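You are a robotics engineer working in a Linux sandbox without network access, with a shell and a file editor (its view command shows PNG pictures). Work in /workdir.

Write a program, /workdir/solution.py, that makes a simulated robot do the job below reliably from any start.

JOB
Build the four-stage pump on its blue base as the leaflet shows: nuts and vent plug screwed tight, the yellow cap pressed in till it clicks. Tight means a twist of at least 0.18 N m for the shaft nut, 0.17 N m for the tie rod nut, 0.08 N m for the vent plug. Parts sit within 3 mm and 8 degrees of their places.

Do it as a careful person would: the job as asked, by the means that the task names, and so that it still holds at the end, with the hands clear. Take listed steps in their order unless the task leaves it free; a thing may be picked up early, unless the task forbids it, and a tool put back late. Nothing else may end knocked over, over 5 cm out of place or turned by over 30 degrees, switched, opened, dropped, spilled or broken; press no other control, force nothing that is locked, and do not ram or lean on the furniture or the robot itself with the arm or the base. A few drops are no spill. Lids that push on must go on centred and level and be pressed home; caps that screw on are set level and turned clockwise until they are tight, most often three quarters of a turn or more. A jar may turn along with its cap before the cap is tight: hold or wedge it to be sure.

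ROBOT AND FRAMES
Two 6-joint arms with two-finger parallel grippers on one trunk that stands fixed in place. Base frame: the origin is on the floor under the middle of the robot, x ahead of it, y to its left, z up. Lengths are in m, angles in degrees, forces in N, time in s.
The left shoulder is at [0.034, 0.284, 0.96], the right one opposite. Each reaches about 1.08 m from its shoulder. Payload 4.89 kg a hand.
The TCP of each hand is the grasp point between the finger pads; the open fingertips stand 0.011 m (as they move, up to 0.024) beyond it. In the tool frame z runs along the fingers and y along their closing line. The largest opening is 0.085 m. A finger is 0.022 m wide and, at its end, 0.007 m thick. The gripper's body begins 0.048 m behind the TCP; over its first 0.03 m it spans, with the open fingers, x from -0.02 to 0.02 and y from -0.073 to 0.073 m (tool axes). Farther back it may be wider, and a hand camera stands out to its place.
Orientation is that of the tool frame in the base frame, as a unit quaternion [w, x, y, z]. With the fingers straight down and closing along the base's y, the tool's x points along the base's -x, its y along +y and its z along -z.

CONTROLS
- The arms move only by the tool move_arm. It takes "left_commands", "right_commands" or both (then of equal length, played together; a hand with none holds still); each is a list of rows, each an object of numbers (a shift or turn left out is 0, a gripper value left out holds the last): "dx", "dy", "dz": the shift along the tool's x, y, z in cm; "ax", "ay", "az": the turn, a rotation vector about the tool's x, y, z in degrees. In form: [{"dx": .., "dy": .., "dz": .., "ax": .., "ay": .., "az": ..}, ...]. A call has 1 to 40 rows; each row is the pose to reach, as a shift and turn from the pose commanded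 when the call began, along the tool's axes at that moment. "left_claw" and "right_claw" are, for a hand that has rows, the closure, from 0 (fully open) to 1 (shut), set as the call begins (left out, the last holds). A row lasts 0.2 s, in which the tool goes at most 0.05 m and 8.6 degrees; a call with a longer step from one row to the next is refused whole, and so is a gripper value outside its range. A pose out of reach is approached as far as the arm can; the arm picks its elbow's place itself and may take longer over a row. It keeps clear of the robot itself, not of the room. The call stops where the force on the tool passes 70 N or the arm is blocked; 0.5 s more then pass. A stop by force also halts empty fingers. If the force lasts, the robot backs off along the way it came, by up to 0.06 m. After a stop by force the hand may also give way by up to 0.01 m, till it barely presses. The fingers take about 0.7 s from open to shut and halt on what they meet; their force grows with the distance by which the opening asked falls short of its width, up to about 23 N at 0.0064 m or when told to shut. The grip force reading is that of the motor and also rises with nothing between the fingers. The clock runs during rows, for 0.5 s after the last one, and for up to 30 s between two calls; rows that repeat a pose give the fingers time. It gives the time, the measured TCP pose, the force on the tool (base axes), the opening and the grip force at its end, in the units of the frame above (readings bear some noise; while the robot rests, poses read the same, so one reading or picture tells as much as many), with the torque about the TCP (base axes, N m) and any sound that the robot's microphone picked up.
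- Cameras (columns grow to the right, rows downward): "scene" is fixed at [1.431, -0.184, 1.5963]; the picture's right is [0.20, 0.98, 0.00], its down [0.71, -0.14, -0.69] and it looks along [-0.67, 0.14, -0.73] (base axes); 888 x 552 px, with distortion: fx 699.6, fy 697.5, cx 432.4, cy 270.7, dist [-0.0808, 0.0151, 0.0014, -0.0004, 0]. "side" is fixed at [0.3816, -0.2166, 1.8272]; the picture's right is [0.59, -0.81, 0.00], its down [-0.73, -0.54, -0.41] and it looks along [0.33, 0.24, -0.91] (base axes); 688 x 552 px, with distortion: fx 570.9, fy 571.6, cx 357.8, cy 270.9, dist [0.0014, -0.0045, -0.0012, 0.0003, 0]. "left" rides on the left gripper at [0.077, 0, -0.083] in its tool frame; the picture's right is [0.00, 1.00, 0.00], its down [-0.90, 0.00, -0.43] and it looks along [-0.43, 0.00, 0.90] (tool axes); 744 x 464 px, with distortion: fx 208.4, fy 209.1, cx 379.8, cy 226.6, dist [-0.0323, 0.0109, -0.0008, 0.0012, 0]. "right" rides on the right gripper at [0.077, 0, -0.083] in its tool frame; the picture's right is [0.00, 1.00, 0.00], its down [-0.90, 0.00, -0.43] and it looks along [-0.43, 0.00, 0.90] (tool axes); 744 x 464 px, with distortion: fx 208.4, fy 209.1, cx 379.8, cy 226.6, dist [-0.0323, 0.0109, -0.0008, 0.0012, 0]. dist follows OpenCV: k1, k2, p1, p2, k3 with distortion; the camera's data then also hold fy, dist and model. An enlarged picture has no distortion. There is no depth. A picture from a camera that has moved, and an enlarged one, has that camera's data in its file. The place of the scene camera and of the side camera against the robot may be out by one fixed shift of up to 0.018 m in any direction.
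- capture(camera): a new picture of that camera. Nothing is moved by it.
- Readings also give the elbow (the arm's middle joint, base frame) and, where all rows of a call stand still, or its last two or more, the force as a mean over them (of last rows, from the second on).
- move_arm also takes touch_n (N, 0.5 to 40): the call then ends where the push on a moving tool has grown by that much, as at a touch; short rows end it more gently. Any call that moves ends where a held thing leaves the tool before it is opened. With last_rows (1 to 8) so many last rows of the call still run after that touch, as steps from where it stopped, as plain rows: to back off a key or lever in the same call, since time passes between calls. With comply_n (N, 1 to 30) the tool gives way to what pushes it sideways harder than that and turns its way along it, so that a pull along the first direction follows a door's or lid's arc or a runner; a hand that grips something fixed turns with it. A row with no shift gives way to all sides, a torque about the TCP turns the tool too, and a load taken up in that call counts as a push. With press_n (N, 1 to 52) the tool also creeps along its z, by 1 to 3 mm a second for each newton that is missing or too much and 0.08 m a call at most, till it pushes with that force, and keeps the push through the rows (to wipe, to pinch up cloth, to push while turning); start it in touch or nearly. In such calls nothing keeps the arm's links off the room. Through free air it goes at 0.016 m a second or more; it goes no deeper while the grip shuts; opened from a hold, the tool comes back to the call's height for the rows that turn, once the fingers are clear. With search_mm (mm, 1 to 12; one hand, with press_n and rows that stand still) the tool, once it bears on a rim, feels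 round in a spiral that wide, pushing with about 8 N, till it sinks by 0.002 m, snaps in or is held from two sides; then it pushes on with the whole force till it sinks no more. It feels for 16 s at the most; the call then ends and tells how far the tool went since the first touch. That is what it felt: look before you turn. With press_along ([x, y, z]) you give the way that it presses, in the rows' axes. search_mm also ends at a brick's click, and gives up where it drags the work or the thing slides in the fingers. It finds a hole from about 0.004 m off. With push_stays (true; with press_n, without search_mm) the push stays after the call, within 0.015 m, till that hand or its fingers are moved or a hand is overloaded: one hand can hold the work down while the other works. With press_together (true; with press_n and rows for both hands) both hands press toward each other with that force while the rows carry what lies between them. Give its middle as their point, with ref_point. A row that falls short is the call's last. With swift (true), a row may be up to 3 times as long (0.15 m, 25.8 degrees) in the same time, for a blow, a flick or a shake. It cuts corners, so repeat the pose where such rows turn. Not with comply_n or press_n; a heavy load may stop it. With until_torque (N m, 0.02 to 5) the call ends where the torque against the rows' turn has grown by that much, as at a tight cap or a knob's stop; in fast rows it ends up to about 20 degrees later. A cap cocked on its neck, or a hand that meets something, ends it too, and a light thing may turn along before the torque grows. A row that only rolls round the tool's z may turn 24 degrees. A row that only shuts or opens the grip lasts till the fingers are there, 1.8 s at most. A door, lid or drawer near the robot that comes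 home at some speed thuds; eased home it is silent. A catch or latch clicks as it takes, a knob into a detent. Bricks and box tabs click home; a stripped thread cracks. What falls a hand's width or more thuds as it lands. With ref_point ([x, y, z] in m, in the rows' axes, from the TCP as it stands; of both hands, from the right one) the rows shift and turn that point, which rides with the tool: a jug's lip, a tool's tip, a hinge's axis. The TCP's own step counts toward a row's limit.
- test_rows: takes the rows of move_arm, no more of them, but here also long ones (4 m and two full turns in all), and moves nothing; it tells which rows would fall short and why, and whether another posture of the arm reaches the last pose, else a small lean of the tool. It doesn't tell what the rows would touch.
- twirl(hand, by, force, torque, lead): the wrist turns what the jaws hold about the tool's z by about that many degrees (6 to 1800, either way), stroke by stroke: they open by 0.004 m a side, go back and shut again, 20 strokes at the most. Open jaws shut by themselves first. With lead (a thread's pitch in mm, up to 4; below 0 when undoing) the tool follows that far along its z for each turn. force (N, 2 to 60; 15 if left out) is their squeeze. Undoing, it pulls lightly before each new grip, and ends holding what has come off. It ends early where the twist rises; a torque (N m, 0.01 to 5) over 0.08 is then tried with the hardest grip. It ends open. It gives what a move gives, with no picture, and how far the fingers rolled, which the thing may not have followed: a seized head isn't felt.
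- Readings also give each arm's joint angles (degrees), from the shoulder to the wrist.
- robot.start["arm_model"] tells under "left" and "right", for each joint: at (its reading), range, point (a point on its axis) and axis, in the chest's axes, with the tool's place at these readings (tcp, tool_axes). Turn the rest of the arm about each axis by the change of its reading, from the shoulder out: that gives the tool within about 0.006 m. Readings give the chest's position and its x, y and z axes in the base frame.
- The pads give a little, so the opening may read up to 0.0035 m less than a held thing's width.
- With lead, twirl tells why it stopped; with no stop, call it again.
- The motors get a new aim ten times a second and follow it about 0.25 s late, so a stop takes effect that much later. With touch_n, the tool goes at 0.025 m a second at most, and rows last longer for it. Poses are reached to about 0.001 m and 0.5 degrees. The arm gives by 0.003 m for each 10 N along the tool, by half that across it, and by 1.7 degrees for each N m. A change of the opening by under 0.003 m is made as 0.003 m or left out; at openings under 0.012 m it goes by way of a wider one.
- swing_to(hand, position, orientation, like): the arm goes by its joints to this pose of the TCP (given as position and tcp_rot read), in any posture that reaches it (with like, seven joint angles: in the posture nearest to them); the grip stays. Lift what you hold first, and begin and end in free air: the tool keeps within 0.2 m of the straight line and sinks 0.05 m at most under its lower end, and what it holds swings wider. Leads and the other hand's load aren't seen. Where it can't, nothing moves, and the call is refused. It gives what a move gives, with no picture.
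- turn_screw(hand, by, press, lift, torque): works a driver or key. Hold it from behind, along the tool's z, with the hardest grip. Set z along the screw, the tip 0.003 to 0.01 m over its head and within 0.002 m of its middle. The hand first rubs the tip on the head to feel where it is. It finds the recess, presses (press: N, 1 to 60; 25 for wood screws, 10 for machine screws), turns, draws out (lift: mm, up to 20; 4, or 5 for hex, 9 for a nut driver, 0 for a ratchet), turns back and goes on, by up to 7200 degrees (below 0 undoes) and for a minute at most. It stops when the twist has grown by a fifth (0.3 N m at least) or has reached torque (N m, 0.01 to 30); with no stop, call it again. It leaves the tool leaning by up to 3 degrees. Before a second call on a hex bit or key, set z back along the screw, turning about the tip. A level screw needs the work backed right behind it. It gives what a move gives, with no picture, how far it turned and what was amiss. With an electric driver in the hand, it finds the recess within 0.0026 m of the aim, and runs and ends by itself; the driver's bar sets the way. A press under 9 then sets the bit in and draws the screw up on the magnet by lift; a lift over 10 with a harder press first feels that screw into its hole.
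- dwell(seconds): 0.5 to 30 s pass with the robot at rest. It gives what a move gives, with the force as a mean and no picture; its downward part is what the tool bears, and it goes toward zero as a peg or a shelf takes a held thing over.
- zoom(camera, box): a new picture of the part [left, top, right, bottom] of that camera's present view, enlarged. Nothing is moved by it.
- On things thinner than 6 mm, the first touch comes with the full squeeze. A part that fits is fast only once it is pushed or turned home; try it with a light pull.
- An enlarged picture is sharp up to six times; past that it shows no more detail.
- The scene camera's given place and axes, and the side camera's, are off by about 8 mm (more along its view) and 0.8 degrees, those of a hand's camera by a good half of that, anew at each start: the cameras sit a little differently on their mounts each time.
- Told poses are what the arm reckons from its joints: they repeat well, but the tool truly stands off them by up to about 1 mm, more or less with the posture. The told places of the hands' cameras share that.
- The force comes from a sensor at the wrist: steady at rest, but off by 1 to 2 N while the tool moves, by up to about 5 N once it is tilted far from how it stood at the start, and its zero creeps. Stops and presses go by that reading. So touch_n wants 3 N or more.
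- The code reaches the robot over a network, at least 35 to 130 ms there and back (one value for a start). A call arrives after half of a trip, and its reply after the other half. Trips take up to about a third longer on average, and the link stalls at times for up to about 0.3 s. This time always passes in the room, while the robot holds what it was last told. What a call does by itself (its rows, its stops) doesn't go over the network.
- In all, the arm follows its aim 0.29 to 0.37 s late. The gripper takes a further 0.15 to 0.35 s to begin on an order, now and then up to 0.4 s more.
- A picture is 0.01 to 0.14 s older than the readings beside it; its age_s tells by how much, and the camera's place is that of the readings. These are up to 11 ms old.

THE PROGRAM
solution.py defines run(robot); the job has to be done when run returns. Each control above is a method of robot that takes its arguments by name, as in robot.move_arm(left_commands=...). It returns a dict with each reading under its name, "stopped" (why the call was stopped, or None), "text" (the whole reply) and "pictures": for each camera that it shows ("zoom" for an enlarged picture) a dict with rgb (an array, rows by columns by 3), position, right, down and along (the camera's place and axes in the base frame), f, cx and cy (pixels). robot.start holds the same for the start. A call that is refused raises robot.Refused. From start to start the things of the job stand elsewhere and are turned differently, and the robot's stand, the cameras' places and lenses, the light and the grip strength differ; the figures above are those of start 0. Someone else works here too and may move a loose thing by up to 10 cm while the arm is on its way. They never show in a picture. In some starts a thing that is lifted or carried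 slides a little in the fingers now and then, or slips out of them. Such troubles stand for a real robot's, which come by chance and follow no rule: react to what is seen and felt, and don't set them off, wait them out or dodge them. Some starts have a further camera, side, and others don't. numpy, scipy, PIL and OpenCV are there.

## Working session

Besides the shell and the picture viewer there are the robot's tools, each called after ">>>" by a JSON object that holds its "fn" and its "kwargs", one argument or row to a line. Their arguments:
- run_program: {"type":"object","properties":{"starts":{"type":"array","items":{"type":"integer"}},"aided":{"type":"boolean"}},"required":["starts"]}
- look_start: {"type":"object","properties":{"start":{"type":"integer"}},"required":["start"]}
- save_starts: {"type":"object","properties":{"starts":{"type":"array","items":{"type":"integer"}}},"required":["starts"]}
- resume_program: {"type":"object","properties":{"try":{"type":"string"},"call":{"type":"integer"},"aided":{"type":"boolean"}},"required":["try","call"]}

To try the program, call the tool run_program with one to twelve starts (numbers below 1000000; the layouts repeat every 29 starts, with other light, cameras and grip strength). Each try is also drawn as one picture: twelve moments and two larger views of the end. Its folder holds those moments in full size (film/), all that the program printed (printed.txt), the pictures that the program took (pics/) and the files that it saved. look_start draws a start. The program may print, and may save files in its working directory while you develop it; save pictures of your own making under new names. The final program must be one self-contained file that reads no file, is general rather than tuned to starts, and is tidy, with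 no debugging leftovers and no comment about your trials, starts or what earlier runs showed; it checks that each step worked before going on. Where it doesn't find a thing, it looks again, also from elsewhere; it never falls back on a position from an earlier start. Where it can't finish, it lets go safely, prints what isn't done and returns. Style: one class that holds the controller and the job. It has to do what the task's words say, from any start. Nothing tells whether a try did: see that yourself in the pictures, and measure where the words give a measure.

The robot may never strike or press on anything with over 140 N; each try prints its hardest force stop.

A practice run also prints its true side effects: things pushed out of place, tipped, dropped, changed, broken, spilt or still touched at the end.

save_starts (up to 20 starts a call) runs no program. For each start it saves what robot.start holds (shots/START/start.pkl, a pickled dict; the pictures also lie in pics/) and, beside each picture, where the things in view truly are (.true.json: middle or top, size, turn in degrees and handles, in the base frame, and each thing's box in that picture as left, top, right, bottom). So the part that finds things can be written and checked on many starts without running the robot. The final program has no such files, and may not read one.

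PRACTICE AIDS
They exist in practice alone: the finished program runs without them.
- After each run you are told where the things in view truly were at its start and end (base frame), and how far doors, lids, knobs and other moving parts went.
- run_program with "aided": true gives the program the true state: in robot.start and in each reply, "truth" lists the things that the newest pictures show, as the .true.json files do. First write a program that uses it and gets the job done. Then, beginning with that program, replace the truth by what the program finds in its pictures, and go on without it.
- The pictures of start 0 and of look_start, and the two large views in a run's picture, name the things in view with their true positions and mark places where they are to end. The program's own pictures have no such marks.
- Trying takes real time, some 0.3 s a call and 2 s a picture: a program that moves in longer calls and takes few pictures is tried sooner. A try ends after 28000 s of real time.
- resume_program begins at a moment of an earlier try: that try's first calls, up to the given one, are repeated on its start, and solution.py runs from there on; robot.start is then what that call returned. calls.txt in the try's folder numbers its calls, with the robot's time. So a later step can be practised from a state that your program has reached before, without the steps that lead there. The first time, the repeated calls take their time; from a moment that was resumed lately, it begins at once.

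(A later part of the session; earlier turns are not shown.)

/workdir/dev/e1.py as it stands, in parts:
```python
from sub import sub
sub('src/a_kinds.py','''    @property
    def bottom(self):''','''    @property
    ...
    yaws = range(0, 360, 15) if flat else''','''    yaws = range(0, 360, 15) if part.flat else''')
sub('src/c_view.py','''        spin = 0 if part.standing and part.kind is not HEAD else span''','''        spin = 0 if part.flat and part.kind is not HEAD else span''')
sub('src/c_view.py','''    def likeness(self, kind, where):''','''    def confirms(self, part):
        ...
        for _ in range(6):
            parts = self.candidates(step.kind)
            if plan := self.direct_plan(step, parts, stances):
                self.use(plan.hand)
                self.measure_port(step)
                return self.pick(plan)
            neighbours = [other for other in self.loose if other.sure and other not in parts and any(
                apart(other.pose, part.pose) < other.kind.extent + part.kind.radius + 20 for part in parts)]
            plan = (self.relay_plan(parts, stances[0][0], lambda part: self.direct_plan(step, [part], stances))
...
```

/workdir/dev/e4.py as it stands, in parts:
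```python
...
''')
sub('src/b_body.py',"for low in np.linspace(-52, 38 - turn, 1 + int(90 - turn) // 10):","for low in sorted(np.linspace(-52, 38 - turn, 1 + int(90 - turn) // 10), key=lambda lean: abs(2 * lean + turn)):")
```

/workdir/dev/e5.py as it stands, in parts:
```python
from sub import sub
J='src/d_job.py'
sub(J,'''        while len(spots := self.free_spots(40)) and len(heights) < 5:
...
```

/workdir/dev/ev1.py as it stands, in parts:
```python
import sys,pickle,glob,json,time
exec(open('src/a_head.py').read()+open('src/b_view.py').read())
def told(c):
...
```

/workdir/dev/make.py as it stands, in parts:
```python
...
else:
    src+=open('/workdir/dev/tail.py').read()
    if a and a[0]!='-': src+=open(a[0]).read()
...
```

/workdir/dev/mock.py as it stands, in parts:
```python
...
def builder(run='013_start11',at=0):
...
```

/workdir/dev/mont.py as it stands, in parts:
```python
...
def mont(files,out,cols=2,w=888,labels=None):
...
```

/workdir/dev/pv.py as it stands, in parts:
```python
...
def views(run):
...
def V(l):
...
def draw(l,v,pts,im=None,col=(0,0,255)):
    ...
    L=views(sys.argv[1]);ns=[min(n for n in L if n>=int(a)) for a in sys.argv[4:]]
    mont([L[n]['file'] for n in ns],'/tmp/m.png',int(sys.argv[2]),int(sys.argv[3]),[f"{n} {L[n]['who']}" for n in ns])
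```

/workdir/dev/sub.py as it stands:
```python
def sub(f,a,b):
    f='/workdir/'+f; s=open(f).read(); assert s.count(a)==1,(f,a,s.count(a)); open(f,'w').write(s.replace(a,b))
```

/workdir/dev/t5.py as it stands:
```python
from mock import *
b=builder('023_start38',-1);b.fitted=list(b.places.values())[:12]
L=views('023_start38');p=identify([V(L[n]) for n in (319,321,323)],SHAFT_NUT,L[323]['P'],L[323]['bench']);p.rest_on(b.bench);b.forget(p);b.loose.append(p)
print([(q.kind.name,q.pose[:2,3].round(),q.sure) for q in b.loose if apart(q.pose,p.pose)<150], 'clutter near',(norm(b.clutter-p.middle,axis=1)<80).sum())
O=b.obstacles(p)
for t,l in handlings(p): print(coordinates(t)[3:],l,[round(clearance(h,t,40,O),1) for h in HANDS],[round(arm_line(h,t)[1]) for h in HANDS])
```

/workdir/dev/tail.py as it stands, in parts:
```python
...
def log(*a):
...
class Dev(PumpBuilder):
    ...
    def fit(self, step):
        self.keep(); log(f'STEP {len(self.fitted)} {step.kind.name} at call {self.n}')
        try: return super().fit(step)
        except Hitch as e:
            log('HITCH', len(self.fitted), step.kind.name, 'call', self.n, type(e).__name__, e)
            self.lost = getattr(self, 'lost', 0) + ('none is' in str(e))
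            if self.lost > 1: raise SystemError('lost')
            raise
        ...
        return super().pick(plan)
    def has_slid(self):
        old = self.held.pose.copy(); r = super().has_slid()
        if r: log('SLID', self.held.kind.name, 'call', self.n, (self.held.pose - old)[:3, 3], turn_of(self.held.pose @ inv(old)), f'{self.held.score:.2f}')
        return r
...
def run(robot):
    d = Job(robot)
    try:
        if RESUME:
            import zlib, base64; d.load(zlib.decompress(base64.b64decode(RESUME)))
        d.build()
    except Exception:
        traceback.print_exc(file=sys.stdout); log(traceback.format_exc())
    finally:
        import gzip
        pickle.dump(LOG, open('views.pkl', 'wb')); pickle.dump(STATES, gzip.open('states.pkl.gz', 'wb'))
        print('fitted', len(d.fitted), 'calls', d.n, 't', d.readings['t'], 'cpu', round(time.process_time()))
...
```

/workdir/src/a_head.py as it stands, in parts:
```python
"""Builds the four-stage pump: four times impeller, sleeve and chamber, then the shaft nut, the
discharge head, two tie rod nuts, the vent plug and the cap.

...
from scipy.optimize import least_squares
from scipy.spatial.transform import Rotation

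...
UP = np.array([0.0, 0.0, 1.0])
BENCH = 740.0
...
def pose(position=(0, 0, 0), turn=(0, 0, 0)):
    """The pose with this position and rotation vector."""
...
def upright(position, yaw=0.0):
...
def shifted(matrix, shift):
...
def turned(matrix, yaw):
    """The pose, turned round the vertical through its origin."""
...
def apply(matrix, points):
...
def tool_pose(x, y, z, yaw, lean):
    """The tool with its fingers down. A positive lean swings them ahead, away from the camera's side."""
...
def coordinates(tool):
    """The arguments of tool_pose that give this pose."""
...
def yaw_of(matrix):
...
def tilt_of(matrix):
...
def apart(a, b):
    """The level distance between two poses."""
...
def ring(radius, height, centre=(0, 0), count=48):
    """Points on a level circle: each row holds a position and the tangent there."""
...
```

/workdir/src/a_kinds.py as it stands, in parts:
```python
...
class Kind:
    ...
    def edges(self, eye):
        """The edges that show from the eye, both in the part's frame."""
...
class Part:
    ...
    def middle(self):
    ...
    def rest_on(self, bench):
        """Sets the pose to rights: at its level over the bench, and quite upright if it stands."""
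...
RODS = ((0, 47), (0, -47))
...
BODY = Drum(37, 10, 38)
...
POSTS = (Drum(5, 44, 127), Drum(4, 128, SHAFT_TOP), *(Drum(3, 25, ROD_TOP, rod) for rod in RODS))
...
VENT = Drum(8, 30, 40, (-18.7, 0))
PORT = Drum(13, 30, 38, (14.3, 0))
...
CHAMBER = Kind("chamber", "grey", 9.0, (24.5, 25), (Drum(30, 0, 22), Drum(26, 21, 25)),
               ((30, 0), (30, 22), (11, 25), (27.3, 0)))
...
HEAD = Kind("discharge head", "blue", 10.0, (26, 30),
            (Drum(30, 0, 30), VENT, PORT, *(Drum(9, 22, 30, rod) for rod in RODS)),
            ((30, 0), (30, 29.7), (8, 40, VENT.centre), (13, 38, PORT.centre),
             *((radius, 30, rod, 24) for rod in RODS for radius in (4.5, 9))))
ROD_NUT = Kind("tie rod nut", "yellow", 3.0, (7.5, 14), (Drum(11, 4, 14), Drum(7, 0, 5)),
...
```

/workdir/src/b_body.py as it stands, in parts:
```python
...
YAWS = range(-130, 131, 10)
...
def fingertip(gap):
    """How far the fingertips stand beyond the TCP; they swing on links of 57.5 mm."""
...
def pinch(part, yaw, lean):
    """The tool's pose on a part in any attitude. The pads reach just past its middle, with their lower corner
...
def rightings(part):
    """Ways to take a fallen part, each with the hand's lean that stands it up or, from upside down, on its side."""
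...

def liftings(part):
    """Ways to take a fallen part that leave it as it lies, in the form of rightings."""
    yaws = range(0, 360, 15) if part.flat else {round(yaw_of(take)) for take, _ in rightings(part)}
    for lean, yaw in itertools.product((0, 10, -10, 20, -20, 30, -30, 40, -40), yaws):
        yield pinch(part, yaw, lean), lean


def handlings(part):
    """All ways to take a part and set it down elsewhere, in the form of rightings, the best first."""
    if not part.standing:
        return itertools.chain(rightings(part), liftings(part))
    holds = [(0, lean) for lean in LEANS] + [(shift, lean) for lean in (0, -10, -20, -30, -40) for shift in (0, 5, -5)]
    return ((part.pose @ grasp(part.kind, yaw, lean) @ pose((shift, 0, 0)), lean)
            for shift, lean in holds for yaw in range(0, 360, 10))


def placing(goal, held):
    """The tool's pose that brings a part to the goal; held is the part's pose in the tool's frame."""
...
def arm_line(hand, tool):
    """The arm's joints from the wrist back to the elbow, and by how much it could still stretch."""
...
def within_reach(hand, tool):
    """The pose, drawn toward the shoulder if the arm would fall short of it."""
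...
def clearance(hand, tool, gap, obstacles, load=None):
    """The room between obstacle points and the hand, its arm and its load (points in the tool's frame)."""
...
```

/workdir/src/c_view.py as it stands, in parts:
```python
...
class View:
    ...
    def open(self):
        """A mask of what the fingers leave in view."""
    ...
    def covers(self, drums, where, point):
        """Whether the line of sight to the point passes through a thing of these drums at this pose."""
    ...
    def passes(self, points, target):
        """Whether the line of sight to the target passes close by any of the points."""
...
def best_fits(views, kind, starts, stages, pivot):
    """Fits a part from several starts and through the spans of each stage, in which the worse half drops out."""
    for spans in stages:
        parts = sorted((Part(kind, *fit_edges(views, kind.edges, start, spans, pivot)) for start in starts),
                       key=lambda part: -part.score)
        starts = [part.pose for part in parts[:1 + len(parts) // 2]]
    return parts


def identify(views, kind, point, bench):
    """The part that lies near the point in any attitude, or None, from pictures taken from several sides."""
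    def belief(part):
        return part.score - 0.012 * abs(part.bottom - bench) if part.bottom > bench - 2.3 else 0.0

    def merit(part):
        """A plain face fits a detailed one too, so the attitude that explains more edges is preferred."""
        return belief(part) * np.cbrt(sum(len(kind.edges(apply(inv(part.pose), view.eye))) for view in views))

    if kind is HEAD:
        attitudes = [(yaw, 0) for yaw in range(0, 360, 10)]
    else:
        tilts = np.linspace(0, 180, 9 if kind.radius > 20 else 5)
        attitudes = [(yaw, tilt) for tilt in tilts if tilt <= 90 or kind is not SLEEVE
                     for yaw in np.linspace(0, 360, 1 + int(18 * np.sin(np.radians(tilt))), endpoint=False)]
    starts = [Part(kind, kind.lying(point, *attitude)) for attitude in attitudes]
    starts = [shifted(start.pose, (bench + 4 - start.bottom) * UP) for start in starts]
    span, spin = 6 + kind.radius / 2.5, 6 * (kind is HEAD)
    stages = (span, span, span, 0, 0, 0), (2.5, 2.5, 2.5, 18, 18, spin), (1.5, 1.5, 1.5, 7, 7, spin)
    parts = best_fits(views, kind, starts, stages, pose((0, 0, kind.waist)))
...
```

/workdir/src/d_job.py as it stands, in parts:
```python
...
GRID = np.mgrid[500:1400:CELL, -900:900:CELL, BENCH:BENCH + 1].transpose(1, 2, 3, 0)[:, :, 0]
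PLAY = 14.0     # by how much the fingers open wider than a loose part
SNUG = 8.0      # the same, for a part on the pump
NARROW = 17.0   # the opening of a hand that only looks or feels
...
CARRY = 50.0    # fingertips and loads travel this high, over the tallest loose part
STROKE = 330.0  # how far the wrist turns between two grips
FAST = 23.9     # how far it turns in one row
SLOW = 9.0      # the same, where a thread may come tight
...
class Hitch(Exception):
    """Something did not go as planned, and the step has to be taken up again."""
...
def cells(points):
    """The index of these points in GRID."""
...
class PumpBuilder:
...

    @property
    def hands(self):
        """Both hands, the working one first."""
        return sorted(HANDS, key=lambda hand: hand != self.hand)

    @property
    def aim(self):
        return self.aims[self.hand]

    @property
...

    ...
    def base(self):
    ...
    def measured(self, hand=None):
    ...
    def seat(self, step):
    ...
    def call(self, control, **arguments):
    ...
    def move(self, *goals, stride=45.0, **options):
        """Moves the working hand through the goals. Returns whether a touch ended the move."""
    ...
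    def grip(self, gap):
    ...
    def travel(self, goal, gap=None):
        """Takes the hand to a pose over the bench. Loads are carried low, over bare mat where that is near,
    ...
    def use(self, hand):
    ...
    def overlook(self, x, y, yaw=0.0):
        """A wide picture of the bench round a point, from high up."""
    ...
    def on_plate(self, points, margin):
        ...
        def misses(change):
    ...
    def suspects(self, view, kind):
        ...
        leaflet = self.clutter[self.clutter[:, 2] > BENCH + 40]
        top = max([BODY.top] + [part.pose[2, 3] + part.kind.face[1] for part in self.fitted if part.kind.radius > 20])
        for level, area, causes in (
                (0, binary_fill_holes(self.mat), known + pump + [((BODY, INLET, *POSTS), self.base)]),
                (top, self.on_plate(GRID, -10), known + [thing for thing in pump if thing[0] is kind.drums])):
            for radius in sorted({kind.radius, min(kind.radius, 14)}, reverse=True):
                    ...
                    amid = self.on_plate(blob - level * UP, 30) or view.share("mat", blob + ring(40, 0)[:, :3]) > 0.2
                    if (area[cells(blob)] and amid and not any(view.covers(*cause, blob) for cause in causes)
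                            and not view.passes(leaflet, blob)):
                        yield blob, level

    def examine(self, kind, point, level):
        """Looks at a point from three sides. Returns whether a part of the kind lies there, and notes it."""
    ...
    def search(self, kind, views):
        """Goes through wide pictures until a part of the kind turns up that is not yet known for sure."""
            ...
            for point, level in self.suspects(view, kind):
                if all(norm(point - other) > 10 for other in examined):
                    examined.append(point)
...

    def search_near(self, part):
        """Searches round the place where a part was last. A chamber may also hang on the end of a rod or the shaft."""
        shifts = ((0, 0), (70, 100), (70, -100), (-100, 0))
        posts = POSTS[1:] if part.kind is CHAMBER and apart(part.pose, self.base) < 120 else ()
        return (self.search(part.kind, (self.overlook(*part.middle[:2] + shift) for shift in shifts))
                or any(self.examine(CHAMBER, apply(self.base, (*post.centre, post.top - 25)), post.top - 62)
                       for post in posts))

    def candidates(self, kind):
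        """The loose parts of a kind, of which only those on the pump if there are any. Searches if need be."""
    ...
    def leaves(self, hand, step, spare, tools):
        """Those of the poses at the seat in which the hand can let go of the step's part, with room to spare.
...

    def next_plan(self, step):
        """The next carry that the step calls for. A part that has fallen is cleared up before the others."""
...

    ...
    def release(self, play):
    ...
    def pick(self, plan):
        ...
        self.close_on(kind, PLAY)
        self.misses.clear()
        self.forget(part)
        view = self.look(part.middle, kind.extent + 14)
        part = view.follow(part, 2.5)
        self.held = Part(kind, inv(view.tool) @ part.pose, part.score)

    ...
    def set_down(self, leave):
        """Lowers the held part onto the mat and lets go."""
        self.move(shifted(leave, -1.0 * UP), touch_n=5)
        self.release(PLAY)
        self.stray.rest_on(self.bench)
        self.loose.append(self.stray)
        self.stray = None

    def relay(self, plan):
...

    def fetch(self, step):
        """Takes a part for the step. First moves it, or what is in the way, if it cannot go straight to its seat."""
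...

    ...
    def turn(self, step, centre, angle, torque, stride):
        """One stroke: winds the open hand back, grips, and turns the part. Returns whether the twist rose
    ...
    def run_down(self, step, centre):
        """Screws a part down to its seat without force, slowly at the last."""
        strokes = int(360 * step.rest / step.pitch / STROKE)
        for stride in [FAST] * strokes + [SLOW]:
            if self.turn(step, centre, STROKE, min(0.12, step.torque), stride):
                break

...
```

```bash
cd /workdir && cat dev/tq.py; python3 dev/tq.py 021 | cut -c1-260 | head -30; python3 dev/tq.py 023 | cut -c1-260 | tail -5; grep -h "GAUGE tie" runs/0{15,17,21}_*/log.txt | awk '{print $NF}' | tr '\n' ' '
```

```text
import sys,re,glob
for d in sorted(glob.glob(f'/workdir/runs/{sys.argv[1]}_*')):
    print('==',d[-12:]);out='';prev=None
    for l in open(d+'/log.txt'):
        if l.startswith('STEP') and out: print(out);out=''
        if l.startswith('STEP'): name=l.split()[1]
        m=re.search(r'(?:until_torque=([\d.]+))? \[([^]]*)\] F\[[^]]*\] T(\S+)',l)
        if not m: continue
        c=[float(x) for x in m[2].split(',')]
        if 'straddle' in l and 'touch' in l and out and not out.endswith('|'): out+=' |'
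        if m[1]:
            if not out: out=name+f' lean{abs(c[4]):.0f}:'
            if 'stopped' in l: out+=f' {m[1]}*{(prev[3]-c[3]+5)%360-5:.0f}'
            elif float(m[1])>0.17: out+=f' {m[1]}~({m[3]})'
            else: out+='.'
        prev=c
    print(out) if out else 0
== /021_start29
12 lean0:...... 0.12*170 0.23*20 0.32*18 0.2*4
14 lean0:...... 0.12*326
15 lean0:..... 0.12*54 | 0.19*153 0.3*128 0.19*2 | 0.19*7 0.3*25 0.23*8 | 0.19*2 0.3*44 0.19*1
16 lean0:... 0.08*78 0.1*7 0.14*5 0.1*2
== /021_start30
12 lean0:...... 0.13*175 0.2*8 0.33*27 0.24*14
14 lean0:...... 0.12*275
15 lean0:..... 0.12*214 | 0.19*193 0.3*60 0.19*11 | 0.19*1 0.3*5 0.19*1 | 0.19*12 0.33*16 0.2*2
16 lean0:... 0.08*75 0.1*7 0.14*3 0.11*2
== /021_start31
12 lean0:...... 0.12*184 0.2*16 0.33*17 0.21*2
14 lean0:...... 0.13*304
15 lean0:..... 0.12*183 | 0.19*119 0.3*92 0.19*2 | 0.19*6 0.3*4 0.19*5 | 0.19*2 0.3*32 0.19*2
16 lean0:... 0.08*77 0.11*6 0.19*10 0.12*3
== /021_start33
12 lean0:...... 0.12*174 0.2*11 0.34*7 0.2*1
14 lean0:...... 0.12*254
15 lean0:...... 0.12*61 | 0.19*68 0.32*25 0.22*12 | 0.19*2 0.3*19 0.24*3 | 0.2*16 0.3*6 0.19*0
16 lean0:... 0.11*77 0.1*2 0.14*8 0.1*3
== /021_start35
12 lean0:...... 0.12*176 0.22*9 0.33*3 0.2*3
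14 lean0:...... 0.14*305
15 lean0:..... 0.14*209 | 0.19*89 0.3*131 0.19*2 | 0.2*8 0.3*25 0.28*10 | 0.21*2 0.3*25 0.23*12
16 lean0:... 0.08*78 0.1*3 0.14*5 0.1*2
== /021_start38
== /021_start41
12 lean0:...... 0.13*164 0.2*19 0.33~(0.1) 0.2*4
14 lean0:...... 0.12*319
15 lean0:..... 0.12*169 | 0.19*108 0.31~(0.18) 0.24*180 | 0.19*21 0.3~(0.08) 0.19*20 | 0.19*18 0.3~(0.04) 0.19*30
15 lean0:... 0.12*300
15 lean0: 0.12*27
15 lean0: 0.12*242
15 lean0: 0.12*122 | 0.19*223 0.3*65 0.19*2 | 0.21*2 0.3*18 0.2*3 | 0.19*2 0.3*48 0.21*10
16 lean0:... 0.08*74 0.1*5 0.14*6 0.1*2
0.83 0.62 1.85 1.07 1.21 0.86 1.58 
```

```bash
cd /workdir/dev && mkdir -p bak && cp ../src/*.py bak/ && cat > e6.py <<'EOF'
from sub import sub
J='src/d_job.py'
sub('src/a_kinds.py','''            ((30, 0), (30, 29.7), (8, 40, VENT.centre), (13, 38, PORT.centre),
             *((radius, 30, rod, 24) for rod in RODS for radius in (4.5, 9))))''',
'''            ((30, 0), (26.4, 0), (30, 29.7), (8, 40, VENT.centre), (13, 38, PORT.centre),
             *((radius, z, rod, 24) for rod in RODS for radius in (4.5, 9) for z in (22, 30))))''')
sub('src/c_view.py','''        attitudes = [(yaw, 0) for yaw in range(0, 360, 10)]
''','''        attitudes = itertools.product(range(0, 360, 10), (0, 90, 180))
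''')
sub('src/c_view.py','(2.5, 2.5, 2.5, 18, 18, spin)','(2.5, 2.5, 2.5, 18, 18, 2 * spin)')
sub('src/b_body.py','''def liftings(part):''','''def overturnings(head):
    """Ways to take the upside-down head and stand it on a lug, in the form of rightings. From there it tips upright."""
    for side, (lean, end) in itertools.product((90, -90), ((-52, 52), (45, -58))):
        yield pinch(head, yaw_of(head.pose) + side, lean), end


def liftings(part):''')
sub('src/b_body.py','''    if not part.standing:
        return itertools.chain(rightings(part), liftings(part))
''','''    if not part.standing:
        turnings = overturnings if part.kind is HEAD and tilt_of(part.pose) > 140 else rightings
        return itertools.chain(turnings(part), liftings(part))
''')
sub(J,'''        """Lowers the held part onto the mat and lets go."""
        self.move(shifted(leave, -1.0 * UP), touch_n=5)
        self.release(PLAY)
        self.stray.rest_on(self.bench)
        self.loose.append(self.stray)
        self.stray = None
''','''        """Lowers the held part onto the mat and lets go. Unless it stands, it may roll or tip, and is sought again."""
        self.move(shifted(leave, -1.0 * UP), touch_n=5)
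        self.release(PLAY)
        part, self.stray = self.stray, None
        part.rest_on(self.bench)
        if part.standing:
            self.loose.append(part)
        else:
            self.move(self.aim @ pose((0, 0, -40)), touch_n=8)
            self.search_near(part)
''')
sub(J,'''    def fetch(self, step):''','''    def nudge(self, part):
        """Pushes a part that cannot be taken into the open."""
        for hand, start, end in self.nudges(part):
            self.use(hand)
            self.travel(shifted(start, CARRY * UP), NARROW)
            self.grip(0)
            if not self.move(start, touch_n=8):
                self.move(end, touch_n=8)
            break

    def fetch(self, step):''')
sub(J,'''        self.misses.clear()
        for part in self.candidates(step.kind):
            part.sure = False
''','''        parts = self.candidates(step.kind)
        for part in parts:
            part.sure = False
        if not self.misses:
            self.nudge(parts[0])
        self.misses.clear()
''')
sub(J,'''    def next_plan(self, step):''','''    def nudges(self, part):
        """Hands and the ends of strokes with which shut fingers can push a part: by choice toward its foot,
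        which may stand it up, and away from the base."""
        obstacles, points = self.obstacles(part), part.points
        solid = KDTree(obstacles[obstacles[:, 2] > part.bottom + 3])
        bias = part.pose[:3, 2] + (self.base - part.pose)[:3, 3] / apart(self.base, part.pose) / 4
        for way in sorted(ring(1, 0, count=24)[:, :3], key=bias.dot):
            if any(solid.query(points + length * way)[0].min() < 2 for length in (10, 20, 30)):
                continue
            x, y, _ = part.middle + way * (((points - part.middle) @ way).min() - 16)
            z = part.bottom + 0.7 * np.ptp(points[:, 2])
            for lean, hand, yaw in itertools.product((0, 20, -20), self.hands, sorted(YAWS, key=abs)):
                start = tool_pose(x, y, z, yaw, lean) @ pose((0, 0, -fingertip(0)))
                tools = [shifted(start, shift) for shift in (CARRY * UP, 0, 15 * way, 30 * way, 45 * way)]
                if clearance(hand, start, 0, points) > 2 and all(
                        arm_line(hand, tool)[1] > 0 and clearance(hand, tool, 0, obstacles) > 2 for tool in tools):
                    yield hand, start, tools[-1]

    def next_plan(self, step):''')
sub('src/a_head.py','from scipy.spatial.transform','from scipy.spatial import KDTree\nfrom scipy.spatial.transform')
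sub(J,'''        """Screws a part down to its seat without force, slowly at the last."""
        strokes = int(360 * step.rest / step.pitch / STROKE)
        for stride in [FAST] * strokes + [SLOW]:
            if self.turn(step, centre, STROKE, min(0.12, step.torque), stride):
''','''        """Screws a part down quickly and without force, to just short of its seat."""
        for _ in range(int(360 * step.rest / step.pitch / STROKE)):
            if self.turn(step, centre, STROKE, min(0.12, step.torque), FAST):
''')
sub(J,'''        top = max([BODY.top] + [part.pose[2, 3] + part.kind.face[1] for part in self.fitted if part.kind.radius > 20])
''','')
sub(J,"(top, self.on_plate(GRID, -10), known","(self.deck, self.on_plate(GRID, -10), known")
sub(J,'''    @property
    def gap(self):''','''    @property
    def deck(self):
        """The height of the pump's topmost wide face."""
        return max([BODY.top] + [part.pose[2, 3] + part.kind.face[1] for part in self.fitted if part.kind.radius > 20])

    @property
    def gap(self):''')
sub(J,'''        """Searches round the place where a part was last. A chamber may also hang on the end of a rod or the shaft."""
        shifts = ((0, 0), (70, 100), (70, -100), (-100, 0))
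        posts = POSTS[1:] if part.kind is CHAMBER and apart(part.pose, self.base) < 120 else ()
        return (self.search(part.kind, (self.overlook(*part.middle[:2] + shift) for shift in shifts))
                or any(self.examine(CHAMBER, apply(self.base, (*post.centre, post.top - 25)), post.top - 62)
                       for post in posts))
''','''        """Searches round the place where a part was last. At the pump, it may also lean against the shaft or,
        being a chamber, hang on the end of a rod or the shaft."""
        shifts = ((0, 0), (70, 100), (70, -100), (-100, 0))
        nooks = [((0, 0, self.deck + 20), self.deck)]
        nooks += [((*post.centre, post.top - 25), post.top - 62) for post in POSTS[1:] if part.kind is CHAMBER]
        return (self.search(part.kind, (self.overlook(*part.middle[:2] + shift) for shift in shifts))
                or apart(part.pose, self.base) < 120
                and any(self.examine(part.kind, apply(self.base, point), level) for point, level in nooks))
''')
sub(J,"if all(norm(point - other) > 10 for other in examined):","if all(norm(point - other) > 7 + kind.radius / 3 for other in examined):")
EOF
python3 e6.py && cat > t6.py <<'EOF'
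from pv import *
ims=[];ls=[]
for run,T in (('023_start32',(738,53)),('023_start34',(806,121)),('023_start36',(684,37)),('023_start32',(707,-131))):
    L=views(run);ns=sorted(L);E=[n for n in ns if L[n].get('kind')=='discharge head']
    near=[(i,n) for i,n in enumerate(E) if norm(L[n]['P'][:2]-T)<26 and not L[n]['level']][:2]
    for i,n in near:
        k=ns.index(n);vs=[V(L[m]) for m in ns[k-2:k+1]];t=time.time();p=identify(vs,HEAD,L[n]['P'],L[n]['bench'])
        print(run,i,n,L[n]['P'],p and (p.middle,round(tilt_of(p.pose)),round(p.score,2),round(p.bottom-L[n]['bench'],1)),round(time.time()-t))
        if p and (i,n)==near[0]:
            v=vs[1];e=HEAD.edges(apply(inv(p.pose),v.eye));f=f'/tmp/a{len(ims)}.png';cv2.imwrite(f,draw(L[ns[k-1]],v,apply(p.pose,e[:,:3])));ims.append(f);ls.append(run)
mont(ims,'/tmp/m.png',4,390,ls)
EOF
python3 t6.py; cat >> t5.py <<'EOF'
t=time.time();h,s,e=next(b.nudges(p));print('NUDGE',h,coordinates(s),coordinates(e),p.middle,time.time()-t)
EOF
python3 t5.py | tail -1
```

```text
023_start32 8 415 [747.92  74.   749.56] (array([738.05,  53.07, 764.02]), 177, 0.79, np.float64(-0.0)) 43
023_start32 28 561 [738.03  58.37 749.56] (array([738.08,  53.06, 764.  ]), 177, 0.79, np.float64(-0.0)) 42
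023_start34 1 372 [826.24 129.55 750.06] None 45
023_start34 4 390 [804.24 145.55 750.06] (array([805.49, 122.51, 773.13]), 159, 0.7, np.float64(0.1)) 44
023_start36 11 390 [699.96  51.86 749.85] (array([684.63,  37.23, 764.19]), 177, 0.78, np.float64(-0.1)) 40
023_start36 41 596 [694.32  56.96 749.85] (array([684.6 ,  37.1 , 764.16]), 177, 0.8, np.float64(-0.1)) 41
023_start32 0 343 [ 705.39 -135.25  749.27] (array([ 707.27, -130.74,  754.33]), 0, 0.83, np.float64(-0.1)) 42
NUDGE left [769.08  87.29 780.7   -0.    20.  ] [727.51  70.07 780.7   -0.    20.  ] [754.98  78.02 752.81] 0.0881650447845459
```

View /tmp/m.png

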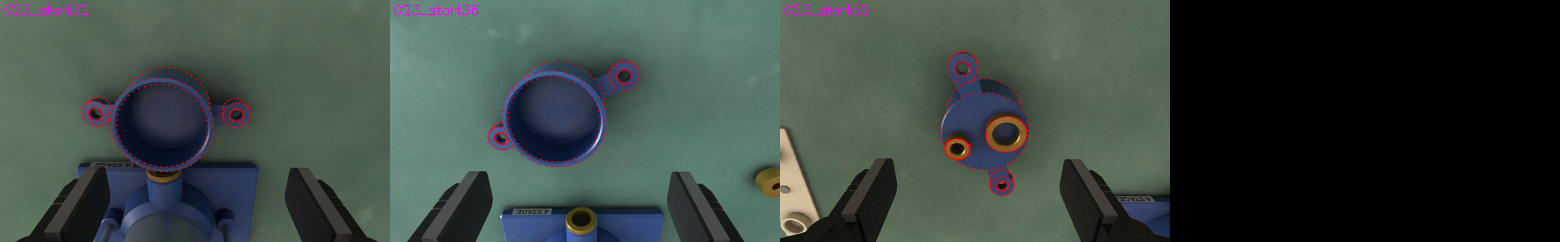

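```bash
cd /workdir/dev && cat > e7.py <<'EOF'
from sub import sub
J='src/d_job.py'
sub('src/c_view.py','''        attitudes = itertools.product(range(0, 360, 10), (0, 90, 180))
''','''        attitudes = [(yaw, tilt) for tilt, yaws in ((0, 36), (90, 18), (180, 17))
                     for yaw in np.linspace(0, 360, yaws, endpoint=False)]
''')
sub('src/c_view.py','span, spin = 6 + kind.radius / 2.5,','span, spin = 6 + kind.extent / 2.5,')
sub('src/c_view.py','parts[:1 + len(parts) // 2]]','parts[:min(1 + len(parts) // 2, 20)]]')
sub('src/c_view.py','in which the worse half drops out','in which the worse fits drop out')
sub(J,'''                    if (area[cells(blob)] and amid and not any(view.covers(*cause, blob) for cause in causes)
                            and not view.passes(leaflet, blob)):
                        yield blob, level
''','''                    explained = (any(view.covers(*cause, blob) for cause in causes) or view.passes(leaflet, blob)
                                 or kind.colour == "blue" and self.on_plate(blob, 1))
                    if area[cells(blob)] and amid and not explained:
                        yield blob, level
''')
EOF
python3 e7.py; python3 t6.py & timeout 500 python3 ev12.py | cut -c1-170 | tail -30; wait; cat > x7.py <<'EOF'
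class Job(Dev):
    """repeated forced drops of the present step's part"""
    DS=[60,100,45,80,120,30,70,110,50,90]; first=None
    def insert(self,step):
        if self.DS:
            seat=self.seat(step); L=self.leaves(self.hand,step,0,[placing(turned(seat,y),self.held.pose) for y in range(0,360,360 if step.kind is HEAD else 10)])[0]
            goal=within_reach(self.hand,shifted(L,((seat-L@self.held.pose)[2,3]+step.entry+18-step.seat[2])*UP))
            W=[];self.move=lambda *g,**k:W.extend(g);self.travel(goal);del self.move;poses=W; d=self.DS.pop(0)
            i=next(i for i,p in enumerate(poses) if apart(p,goal)<=d and p[2,3]>880); a,b=poses[max(i-1,0)],poses[i]
            f=(apart(a,goal)-d)/max(apart(a,b),1e-6); P=shifted(a,(b-a)[:3,3]*min(max(f,0),1))
            self.move(*poses[:i],P); log('DROP',step.kind.name,'call',self.n,(inv(self.base)@self.measured()@self.held.pose)[:3,3].round())
            self.release(SNUG); self.call('dwell',seconds=1.0); self.count=0; raise Hitch('forced drop')
        super().insert(step)
    def persist(self,name,action):
        import io
        with contextlib.redirect_stdout(io.StringIO()): super().persist(name,action)
    def fit(self,step):
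        self.first=self.first or step; self.count=getattr(self,'count',0)+1
        if step is not self.first or self.count>7 or getattr(self,'lost',0): raise SystemExit
        super().fit(step)
    def sweep(self): return itertools.islice(super().sweep(),12)
TRIES=100
EOF
grep "^STEP 13" ../runs/023_start36/log.txt | head -2;  grep "^STEP 12" ../runs/023_start38/log.txt | head -3
```

```text
023_start32 8 415 [747.92  74.   749.56] (array([738.06,  53.05, 764.05]), 177, 0.79, np.float64(0.0)) 38
023_start32 28 561 [738.03  58.37 749.56] (array([738.08,  53.07, 764.  ]), 177, 0.79, np.float64(-0.0)) 36
023_start34 1 372 [826.24 129.55 750.06] (array([805.66, 122.81, 773.34]), 159, 0.75, np.float64(0.5)) 42
023_start34 4 390 [804.24 145.55 750.06] (array([805.5 , 122.59, 773.24]), 159, 0.71, np.float64(1.9)) 40
023_start36 11 390 [699.96  51.86 749.85] (array([684.63,  37.23, 764.19]), 177, 0.78, np.float64(-0.1)) 36
023_start36 41 596 [694.32  56.96 749.85] (array([684.6 ,  37.09, 764.17]), 177, 0.8, np.float64(-0.1)) 35
023_start32 0 343 [ 705.39 -135.25  749.27] (array([ 707.27, -130.74,  754.33]), 0, 0.83, np.float64(-0.1)) 34
16s0 173 impeller 0.98 t0 b0.4 N508 | 0.88 t179 b-2.2 N362
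16s0 259 chamber 0.86 t14 b0.6 N350 | 0.72 t167 b-1.3 N345
16s0 293 impeller 0.96 t180 b10.3 N363 | 0.96 t1 b12.7 N506
16s1 266 chamber 0.66 t164 b0.9 N365 | 0.47 t17 b2.3 N376
16s18 190 chamber 0.83 t179 b-0.5 N354 | 0.61 t0 b2.3 N359 | 0.35 t132 b5.8 N351
16s18 558 impeller 0.59 t107 b4.2 N463 | 0.39 t129 b1.3 N517 | 0.25 t83 b-0.0 N381
16s2 85 impeller 0.84 t0 b13.1 N506 | 0.84 t180 b10.4 N363
16s3 79 impeller 0.91 t24 b0.1 N496 | 0.75 t159 b2.5 N342
16s4 84 impeller 0.93 t40 b12.1 N520 | 0.70 t141 b12.4 N379 | 0.47 t12 b17.1 N502
16s4 265 impeller 0.97 t0 b0.4 N507 | 0.89 t180 b-2.2 N361
16s5 163 impeller 0.54 t1 b0.5 N507 | 0.47 t179 b-2.2 N359
16s8 364 chamber 0.77 t180 b-0.2 N415 | 0.60 t0 b2.8 N427 | 0.27 t91 b-1.8 N436
16s8 403 chamber 0.75 t90 b-0.0 N322 | 0.64 t90 b-0.1 N344 | 0.21 t35 b10.3 N336
17s14 78 impeller 0.91 t0 b0.4 N507 | 0.84 t179 b-2.3 N360
20s1 79 impeller 0.91 t11 b0.8 N505 | 0.78 t166 b1.0 N361
20s1 428 impeller 0.94 t0 b0.9 N504 | 0.91 t180 b-1.7 N357
20s2 335 impeller 0.94 t23 b0.9 N494 | 0.81 t158 b1.4 N351
20s2 1182 chamber 0.00 t0 b14.9 N439 | 0.00 t180 b12.3 N460 | 0.00 t135 b5.1 N467
20s3 83 impeller 0.89 t19 b0.4 N505 | 0.82 t162 b1.2 N357
20s3 267 impeller 0.90 t0 b12.1 N506 | 0.86 t178 b9.4 N362
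20s8 317 chamber 0.65 t180 b0.3 N444 | 0.51 t0 b3.1 N442 | 0.25 t134 b7.1 N460
21s29 79 impeller 0.97 t0 b0.5 N508 | 0.90 t179 b-2.3 N360
21s30 178 impeller 0.96 t0 b0.7 N507 | 0.86 t179 b-2.0 N360
21s38 78 impeller 0.82 t1 b0.1 N501 | 0.72 t179 b-2.3 N354
21s38 107 impeller 0.84 t1 b0.1 N500 | 0.73 t179 b-2.1 N354
21s41 156 impeller 0.83 t0 b0.2 N509 | 0.72 t179 b-2.3 N361
23s37 370 shaft nut 0.55 t33 b10.0 N541 | 0.50 t117 b10.4 N535 | 0.43 t146 b6.7 N568
23s37 484 shaft nut 0.63 t34 b1.1 N543 | 0.49 t59 b11.4 N371 | 0.44 t13 b7.9 N435
23s37 600 shaft nut 0.52 t147 b2.0 N574 | 0.44 t18 b9.2 N434 | 0.42 t57 b8.9 N373
23s37 714 shaft nut 0.53 t59 b9.4 N370 | 0.50 t147 b5.7 N570 | 0.42 t63 b10.2 N393
STEP 13 discharge head at call 293 
STEP 13 discharge head at call 304 
STEP 12 shaft nut at call 242 
STEP 12 shaft nut at call 253 
STEP 12 shaft nut at call 263 
```

```bash
cd /workdir && python3 - <<'EOF'
s=open('dev/x7.py').read()
s=s.replace("raise SystemExit","raise SystemError")
open('dev/x7.py','w').write(s)
s=open('dev/tail.py').read()
s=s.replace("    except Exception:\n","    except SystemError as e: print('harness stop', e)\n    except Exception:\n")
s=s.replace("    def has_slid(self):","    def nudge(self, part):\n        n = self.n; super().nudge(part); log('NUDGE', part.kind.name, 'calls', n, self.n, part.middle, coordinates(self.aim))\n    def has_slid(self):")
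open('dev/tail.py','w').write(s)
EOF
python3 dev/make.py dev/x7.py 023_start36 304
```

```text
(no output)
```

>>> {"fn": "resume_program", "kwargs": {
  "try": "023_start36",
  "call": 304
}}

```text
start 36: the program ran to its end; ended at 643 s after 0 calls; force stops 0; side effects: none; picture: runs/024_start36/film.png
truly, at the start (base frame, m): stage impeller middle [0.71, 0.274, 0.745], turned 27.0 degrees; stage sleeve middle [0.648, -0.038, 0.745], turned 87.0 degrees; stage chamber middle [0.674, -0.141, 0.752], turned 83.0 degrees; stage impeller middle [0.903, 0.237, 0.745], turned 74.0 degrees; stage sleeve middle [0.706, 0.071, 0.745], turned 21.0 degrees; stage chamber middle [0.667, -0.33, 0.752], turned 26.0 degrees; stage impeller middle [1.083, 0.302, 0.745], turned 13.0 degrees; stage sleeve middle [0.703, 0.133, 0.745], turned 1.0 degrees; stage chamber middle [0.787, -0.122, 0.752], turned 90.0 degrees; stage impeller middle [0.934, 0.313, 0.745], turned 111.0 degrees; stage sleeve middle [0.72, 0.396, 0.745], turned 4.0 degrees; stage chamber middle [0.688, -0.228, 0.752], turned 14.0 degrees; discharge head middle [0.913, -0.186, 0.76], turned -15.0 degrees; shaft nut middle [0.895, 0.383, 0.747], turned -121.0 degrees; tie rod nut middle [0.809, 0.277, 0.747], turned 124.0 degrees; tie rod nut middle [0.754, 0.205, 0.747], turned -14.0 degrees
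truly, at the end (base frame, m): stage impeller middle [0.835, 0.05, 0.809], turned -15.0 degrees; stage sleeve middle [0.835, 0.05, 0.842], turned 31.0 degrees; stage chamber middle [0.835, 0.05, 0.79], turned 124.0 degrees; stage impeller middle [0.835, 0.049, 0.831], turned 120.0 degrees; stage sleeve middle [0.835, 0.049, 0.864], turned 64.0 degrees; stage chamber middle [0.837, 0.049, 0.856], turned 76.0 degrees; stage impeller middle [0.835, 0.049, 0.853], turned 86.0 degrees; stage sleeve middle [0.835, 0.05, 0.798], turned 40.0 degrees; stage chamber middle [0.836, 0.049, 0.834], turned 141.0 degrees; stage impeller middle [0.835, 0.05, 0.787], turned 70.0 degrees; stage sleeve middle [0.835, 0.05, 0.82], turned -40.0 degrees; stage chamber middle [0.836, 0.05, 0.812], turned -24.0 degrees; discharge head middle [0.684, 0.037, 0.759], turned -62.0 degrees; shaft nut middle [0.835, 0.05, 0.877], turned -111.0 degrees; tie rod nut middle [0.809, 0.277, 0.747], turned 124.0 degrees; tie rod nut middle [0.754, 0.205, 0.747], turned -14.0 degrees
Traceback (most recent call last):
  File "solution.py", line 1679, in run
    d.build()
    ~~~~~~~^^
  File "solution.py", line 1588, in build
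    self.persist(step.kind.name, partial(self.fit, step))
    ~~~~~~~~~~~~^^^^^^^^^^^^^^^^^^^^^^^^^^^^^^^^^^^^^^^^^
  File "solution.py", line 1703, in persist
    with contextlib.redirect_stdout(io.StringIO()): super().persist(name,action)
                                                    ~~~~~~~~~~~~~~~^^^^^^^^^^^^^
  File "solution.py", line 1577, in persist
    return action()
  File "solution.py", line 1707, in fit
    super().fit(step)
    ~~~~~~~~~~~^^^^^^
  File "solution.py", line 1640, in fit
    self.keep(); log(f'STEP {len(self.fitted)} {step.kind.name} at call {self.n}')
    ~~~~~~~~~^^
  File "solution.py", line 1631, in keep
    STATES[self.n] = pickle.dumps({k: enc(v) for k, v in st.items()})
                     ~~~~~~~~~~~~^^^^^^^^^^^^^^^^^^^^^^^^^^^^^^^^^^^^
_pickle.PicklingError: Can't pickle <class '<run_path>.Step'>: import of module '<run_path>' failed
fitted 13 calls 304 t 642.8 cpu 1
```

```bash
cd /workdir && sed -i 's/self.first=self.first or step;/self.first=self.first or len(self.fitted)+1;/; s/if step is not self.first or/if len(self.fitted)+1!=self.first or/' dev/x7.py && python3 dev/make.py dev/x7.py 023_start36 304
```

```text
(no output)
```

>>> {"fn": "resume_program", "kwargs": {
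  "try": "023_start36",
  "call": 304
}}

```text
start 36: the program ran to its end; ended at 2338 s after 494 calls; force stops 0; side effects: ms head on the floor; ms head was dropped, not set down; picture: runs/025_start36/film.png
truly, at the start (base frame, m): stage impeller middle [0.71, 0.274, 0.745], turned 27.0 degrees; stage sleeve middle [0.648, -0.038, 0.745], turned 87.0 degrees; stage chamber middle [0.674, -0.141, 0.752], turned 83.0 degrees; stage impeller middle [0.903, 0.237, 0.745], turned 74.0 degrees; stage sleeve middle [0.706, 0.071, 0.745], turned 21.0 degrees; stage chamber middle [0.667, -0.33, 0.752], turned 26.0 degrees; stage impeller middle [1.083, 0.302, 0.745], turned 13.0 degrees; stage sleeve middle [0.703, 0.133, 0.745], turned 1.0 degrees; stage chamber middle [0.787, -0.122, 0.752], turned 90.0 degrees; stage impeller middle [0.934, 0.313, 0.745], turned 111.0 degrees; stage sleeve middle [0.72, 0.396, 0.745], turned 4.0 degrees; stage chamber middle [0.688, -0.228, 0.752], turned 14.0 degrees; discharge head middle [0.913, -0.186, 0.76], turned -15.0 degrees; shaft nut middle [0.895, 0.383, 0.747], turned -121.0 degrees; tie rod nut middle [0.809, 0.277, 0.747], turned 124.0 degrees; tie rod nut middle [0.754, 0.205, 0.747], turned -14.0 degrees
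truly, at the end (base frame, m): stage chamber middle [0.835, 0.05, 0.79], turned 124.0 degrees; stage chamber middle [0.836, 0.05, 0.856], turned 75.0 degrees; stage chamber middle [0.836, 0.05, 0.834], turned 140.0 degrees; stage chamber middle [0.836, 0.05, 0.812], turned -25.0 degrees; discharge head middle [0.389, -0.127, 0.019], turned -164.0 degrees; shaft nut middle [0.835, 0.05, 0.877], turned -111.0 degrees; tie rod nut middle [0.809, 0.277, 0.747], turned 124.0 degrees; tie rod nut middle [0.754, 0.205, 0.747], turned -14.0 degrees; vent plug middle [0.86, -0.263, 0.749], turned 129.0 degrees; outlet cap middle [0.797, -0.224, 0.747], turned -8.0 degrees; suction base middle [0.831, 0.05, 0.827], turned -90.0 degrees
harness stop 
fitted 13 calls 798 t 2338.1 cpu 732
```

```bash
cd /workdir && grep -vE "^  |^STEP|forced drop" runs/025_start36/log.txt | tr -s ' ' | sed -E 's/discharge head/H/; s/([0-9])\.[0-9]*([] ])/\1\2/g' | cut -c1-140 | head -90
```

```text
GAUGE H call 309 inf 
EXAMINE H call 319 [702 0 749] 0 False 
EXAMINE H call 325 [1022 -181 749] 0 False 
EXAMINE H call 336 [699 52 749] 0 True [683 36 779] tilt 177 score 0 level 0 
PLAN left H [683 36 779 -42 171 0] 0 take [117 -52 ] goal [741 -99 789 60 57 73] 
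SLID H call 345 [-0 0 0] [-0 -0 -0] 0 
EXAMINE H call 361 [ 710 -106 749] 0 True [ 709 -102 739] tilt 0 score 0 level 0 
PLAN left H [ 709 -102 739 0 0 95] 0 take [-4 0 ] goal False 
DROP H call 369 [-61 0 188] 
EXAMINE H call 381 [654 17 749] 0 False 
EXAMINE H call 387 [626 54 749] 0 False 
EXAMINE H call 393 [1023 -136 749] 0 False 
EXAMINE H call 399 [1023 -178 749] 0 False 
EXAMINE H call 409 [1020 -77 749] 0 False 
EXAMINE H call 415 [675 55 749] 0 True [653 55 779] tilt 177 score 0 level 0 
PLAN left H [653 55 779 -0 176 0] 0 take [ 90 -52 ] goal [693 -67 788 60 56 73] 
EXAMINE H call 438 [664 -68 749] 0 True [663 -68 739] tilt 0 score 0 level 0 
PLAN left H [663 -68 739 0 0 91] 0 take [1 0 ] goal False 
HITCH 13 H call 447 Hitch it slipped out of the fingers 
EXAMINE H call 457 [665 -36 749] 0 True [672 -38 739] tilt 0 score 0 level 0 
PLAN left H [672 -38 739 0 0 65] 0 take [-4 0 ] goal False 
DROP H call 465 [-45 0 195] 
GAUGE H call 472 inf 
EXAMINE H call 482 [1025 -156 749] 0 False 
EXAMINE H call 488 [739 8 749] 0 True [734 46 779] tilt 177 score 0 level 0 
PLAN left H [734 46 779 -11 176 0] 0 take [-0 0] goal [ 755 -100 779 -11 176 0] 
EXAMINE H call 510 [787 -92 749] 0 True [ 755 -100 779] tilt 177 score 0 level 0 
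PLAN left H [ 755 -100 779 -11 176 1] 0 take [ 97 -52 ] goal [677 28 788 60 56 73] 
EXAMINE H call 532 [651 23 749] 0 True [650 27 739] tilt 0 score 0 level 0 
PLAN left H [650 27 739 0 0 90] 0 take [0 0 ] goal False 
DROP H call 540 [-80 1 170] 
EXAMINE H call 552 [704 23 749] 0 False 
EXAMINE H call 558 [683 98 749] 0 True [693 60 779] tilt 177 score 0 level 0 
PLAN left H [693 60 779 -22 175 -0] 0 take [104 -52 ] goal [709 -83 789 61 56 73] 
HITCH 13 H call 568 Hitch it slipped out of the fingers 
EXAMINE H call 578 [705 23 749] 0 False 
EXAMINE H call 584 [721 68 749] 0 True [692 59 779] tilt 177 score 0 level 0 
PLAN left H [692 59 779 -20 175 0] 0 take [103 -52 ] goal [709 -83 789 60 56 73] 
EXAMINE H call 607 [679 -83 749] 0 True [679 -83 739] tilt 0 score 0 level 0 
PLAN left H [679 -83 739 0 0 86] 0 take [-3 0 ] goal False 
DROP H call 615 [-122 -24 126] 
EXAMINE H call 627 [684 23 749] 0 True [684 25 739] tilt 0 score 0 level 0 
PLAN left H [684 25 739 0 0 2] 0 take [-47 0 ] goal False 
DROP H call 635 [-31 1 193] 
GAUGE H call 642 inf 
EXAMINE H call 652 [636 42 749] 0 True [632 59 739] tilt 0 score 0 level 0 
PLAN left H [632 59 739 0 0 42] 0 take [-7 0 ] goal False 
HITCH 13 H call 661 Hitch it slipped out of the fingers 
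EXAMINE H call 671 [700 60 749] 0 True [701 60 739] tilt 0 score 0 level 0 
PLAN left H [701 60 739 0 0 18] 0 take [-31 0 ] goal False 
DROP H call 679 [-111 1 171] 
EXAMINE H call 691 [723 50 749] 0 True [725 51 739] tilt 0 score 0 level 0 
PLAN left H [725 51 739 0 0 7] 0 take [-42 0 ] goal False 
DROP H call 699 [-50 0 194] 
GAUGE H call 706 inf 
EXAMINE H call 716 [1025 -135 749] 0 False 
EXAMINE H call 722 [1025 -177 749] 0 False 
EXAMINE H call 732 [1020 -78 749] 0 False 
EXAMINE H call 744 [835 50 888] 129 False 
EXAMINE H call 755 [1019 -169 749] 0 False 
EXAMINE H call 767 [1019 -129 749] 0 False 
EXAMINE H call 789 [1018 -76 749] 0 False 
HITCH 13 H call 798 Hitch none is to be seen 
```

```bash
cd /workdir && python3 dev/make.py dev/x7.py 023_start38 253 && cd dev && cat > t7.py <<'EOF'
from mock import *
b=builder(sys.argv[1],0)
im=np.where(b.mat[...,None],(80,160,80),(255,255,255)).astype(np.uint8)
for p in b.clutter: im[cells(p)]=(0,0,255) if p[2]>BENCH+40 else (255,0,0)
im[cells(np.array([1023,-136,0]))]=0;im[cells(np.array([1023,-178,0]))]=0
cv2.imwrite('/tmp/a0.png',cv2.resize(im,None,fx=2,fy=2,interpolation=0))
L=views(sys.argv[1]);mont(['/tmp/a0.png',L[391]['file']],'/tmp/m.png',2,700,['map','391'])
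EOF
python3 t7.py 025_start36
```

```text
(no output)
```

View /tmp/m.png

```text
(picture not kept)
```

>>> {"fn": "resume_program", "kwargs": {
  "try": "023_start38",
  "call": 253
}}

```text
start 38: the program ran to its end; ended at 2175 s after 731 calls; force stops 0; side effects: none; picture: runs/026_start38/film.png
truly, at the start (base frame, m): stage impeller middle [0.833, 0.275, 0.745], turned -46.0 degrees; stage sleeve middle [0.922, 0.019, 0.745], turned -177.0 degrees; stage chamber middle [0.765, -0.125, 0.752], turned -93.0 degrees; stage impeller middle [0.926, 0.444, 0.745], turned 43.0 degrees; stage sleeve middle [0.84, -0.057, 0.745], turned 48.0 degrees; stage chamber middle [0.671, -0.067, 0.752], turned 148.0 degrees; stage impeller middle [0.927, 0.203, 0.745], turned 9.0 degrees; stage sleeve middle [0.953, -0.021, 0.745], turned 175.0 degrees; stage chamber middle [0.938, -0.333, 0.752], turned -130.0 degrees; stage impeller middle [0.728, 0.251, 0.745], turned 31.0 degrees; stage sleeve middle [0.849, 0.206, 0.745], turned -178.0 degrees; stage chamber middle [0.677, -0.419, 0.752], turned 74.0 degrees; discharge head middle [0.889, -0.141, 0.76], turned 88.0 degrees; shaft nut middle [0.746, 0.132, 0.747], turned 29.0 degrees; tie rod nut middle [0.693, 0.015, 0.747], turned -22.0 degrees; tie rod nut middle [0.706, -0.261, 0.747], turned -142.0 degrees
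truly, at the end (base frame, m): stage impeller middle [0.835, 0.049, 0.853], turned -97.0 degrees; stage sleeve middle [0.835, 0.05, 0.82], turned 164.0 degrees; stage chamber middle [0.834, 0.05, 0.812], turned -136.0 degrees; stage impeller middle [0.835, 0.05, 0.787], turned 13.0 degrees; stage sleeve middle [0.835, 0.05, 0.798], turned 33.0 degrees; stage chamber middle [0.835, 0.05, 0.79], turned 111.0 degrees; stage impeller middle [0.835, 0.049, 0.831], turned -41.0 degrees; stage sleeve middle [0.835, 0.05, 0.842], turned -106.0 degrees; stage chamber middle [0.835, 0.05, 0.856], turned -80.0 degrees; stage impeller middle [0.835, 0.05, 0.809], turned -6.0 degrees; stage sleeve middle [0.835, 0.05, 0.864], turned -130.0 degrees; stage chamber middle [0.834, 0.05, 0.834], turned 124.0 degrees; discharge head middle [0.889, -0.141, 0.76], turned 88.0 degrees; shaft nut middle [0.835, 0.05, 0.877], turned -138.0 degrees; tie rod nut middle [0.694, -0.035, 0.747], turned -29.0 degrees; tie rod nut middle [0.706, -0.261, 0.747], turned -142.0 degrees
harness stop 
fitted 13 calls 984 t 2174.7 cpu 171
```

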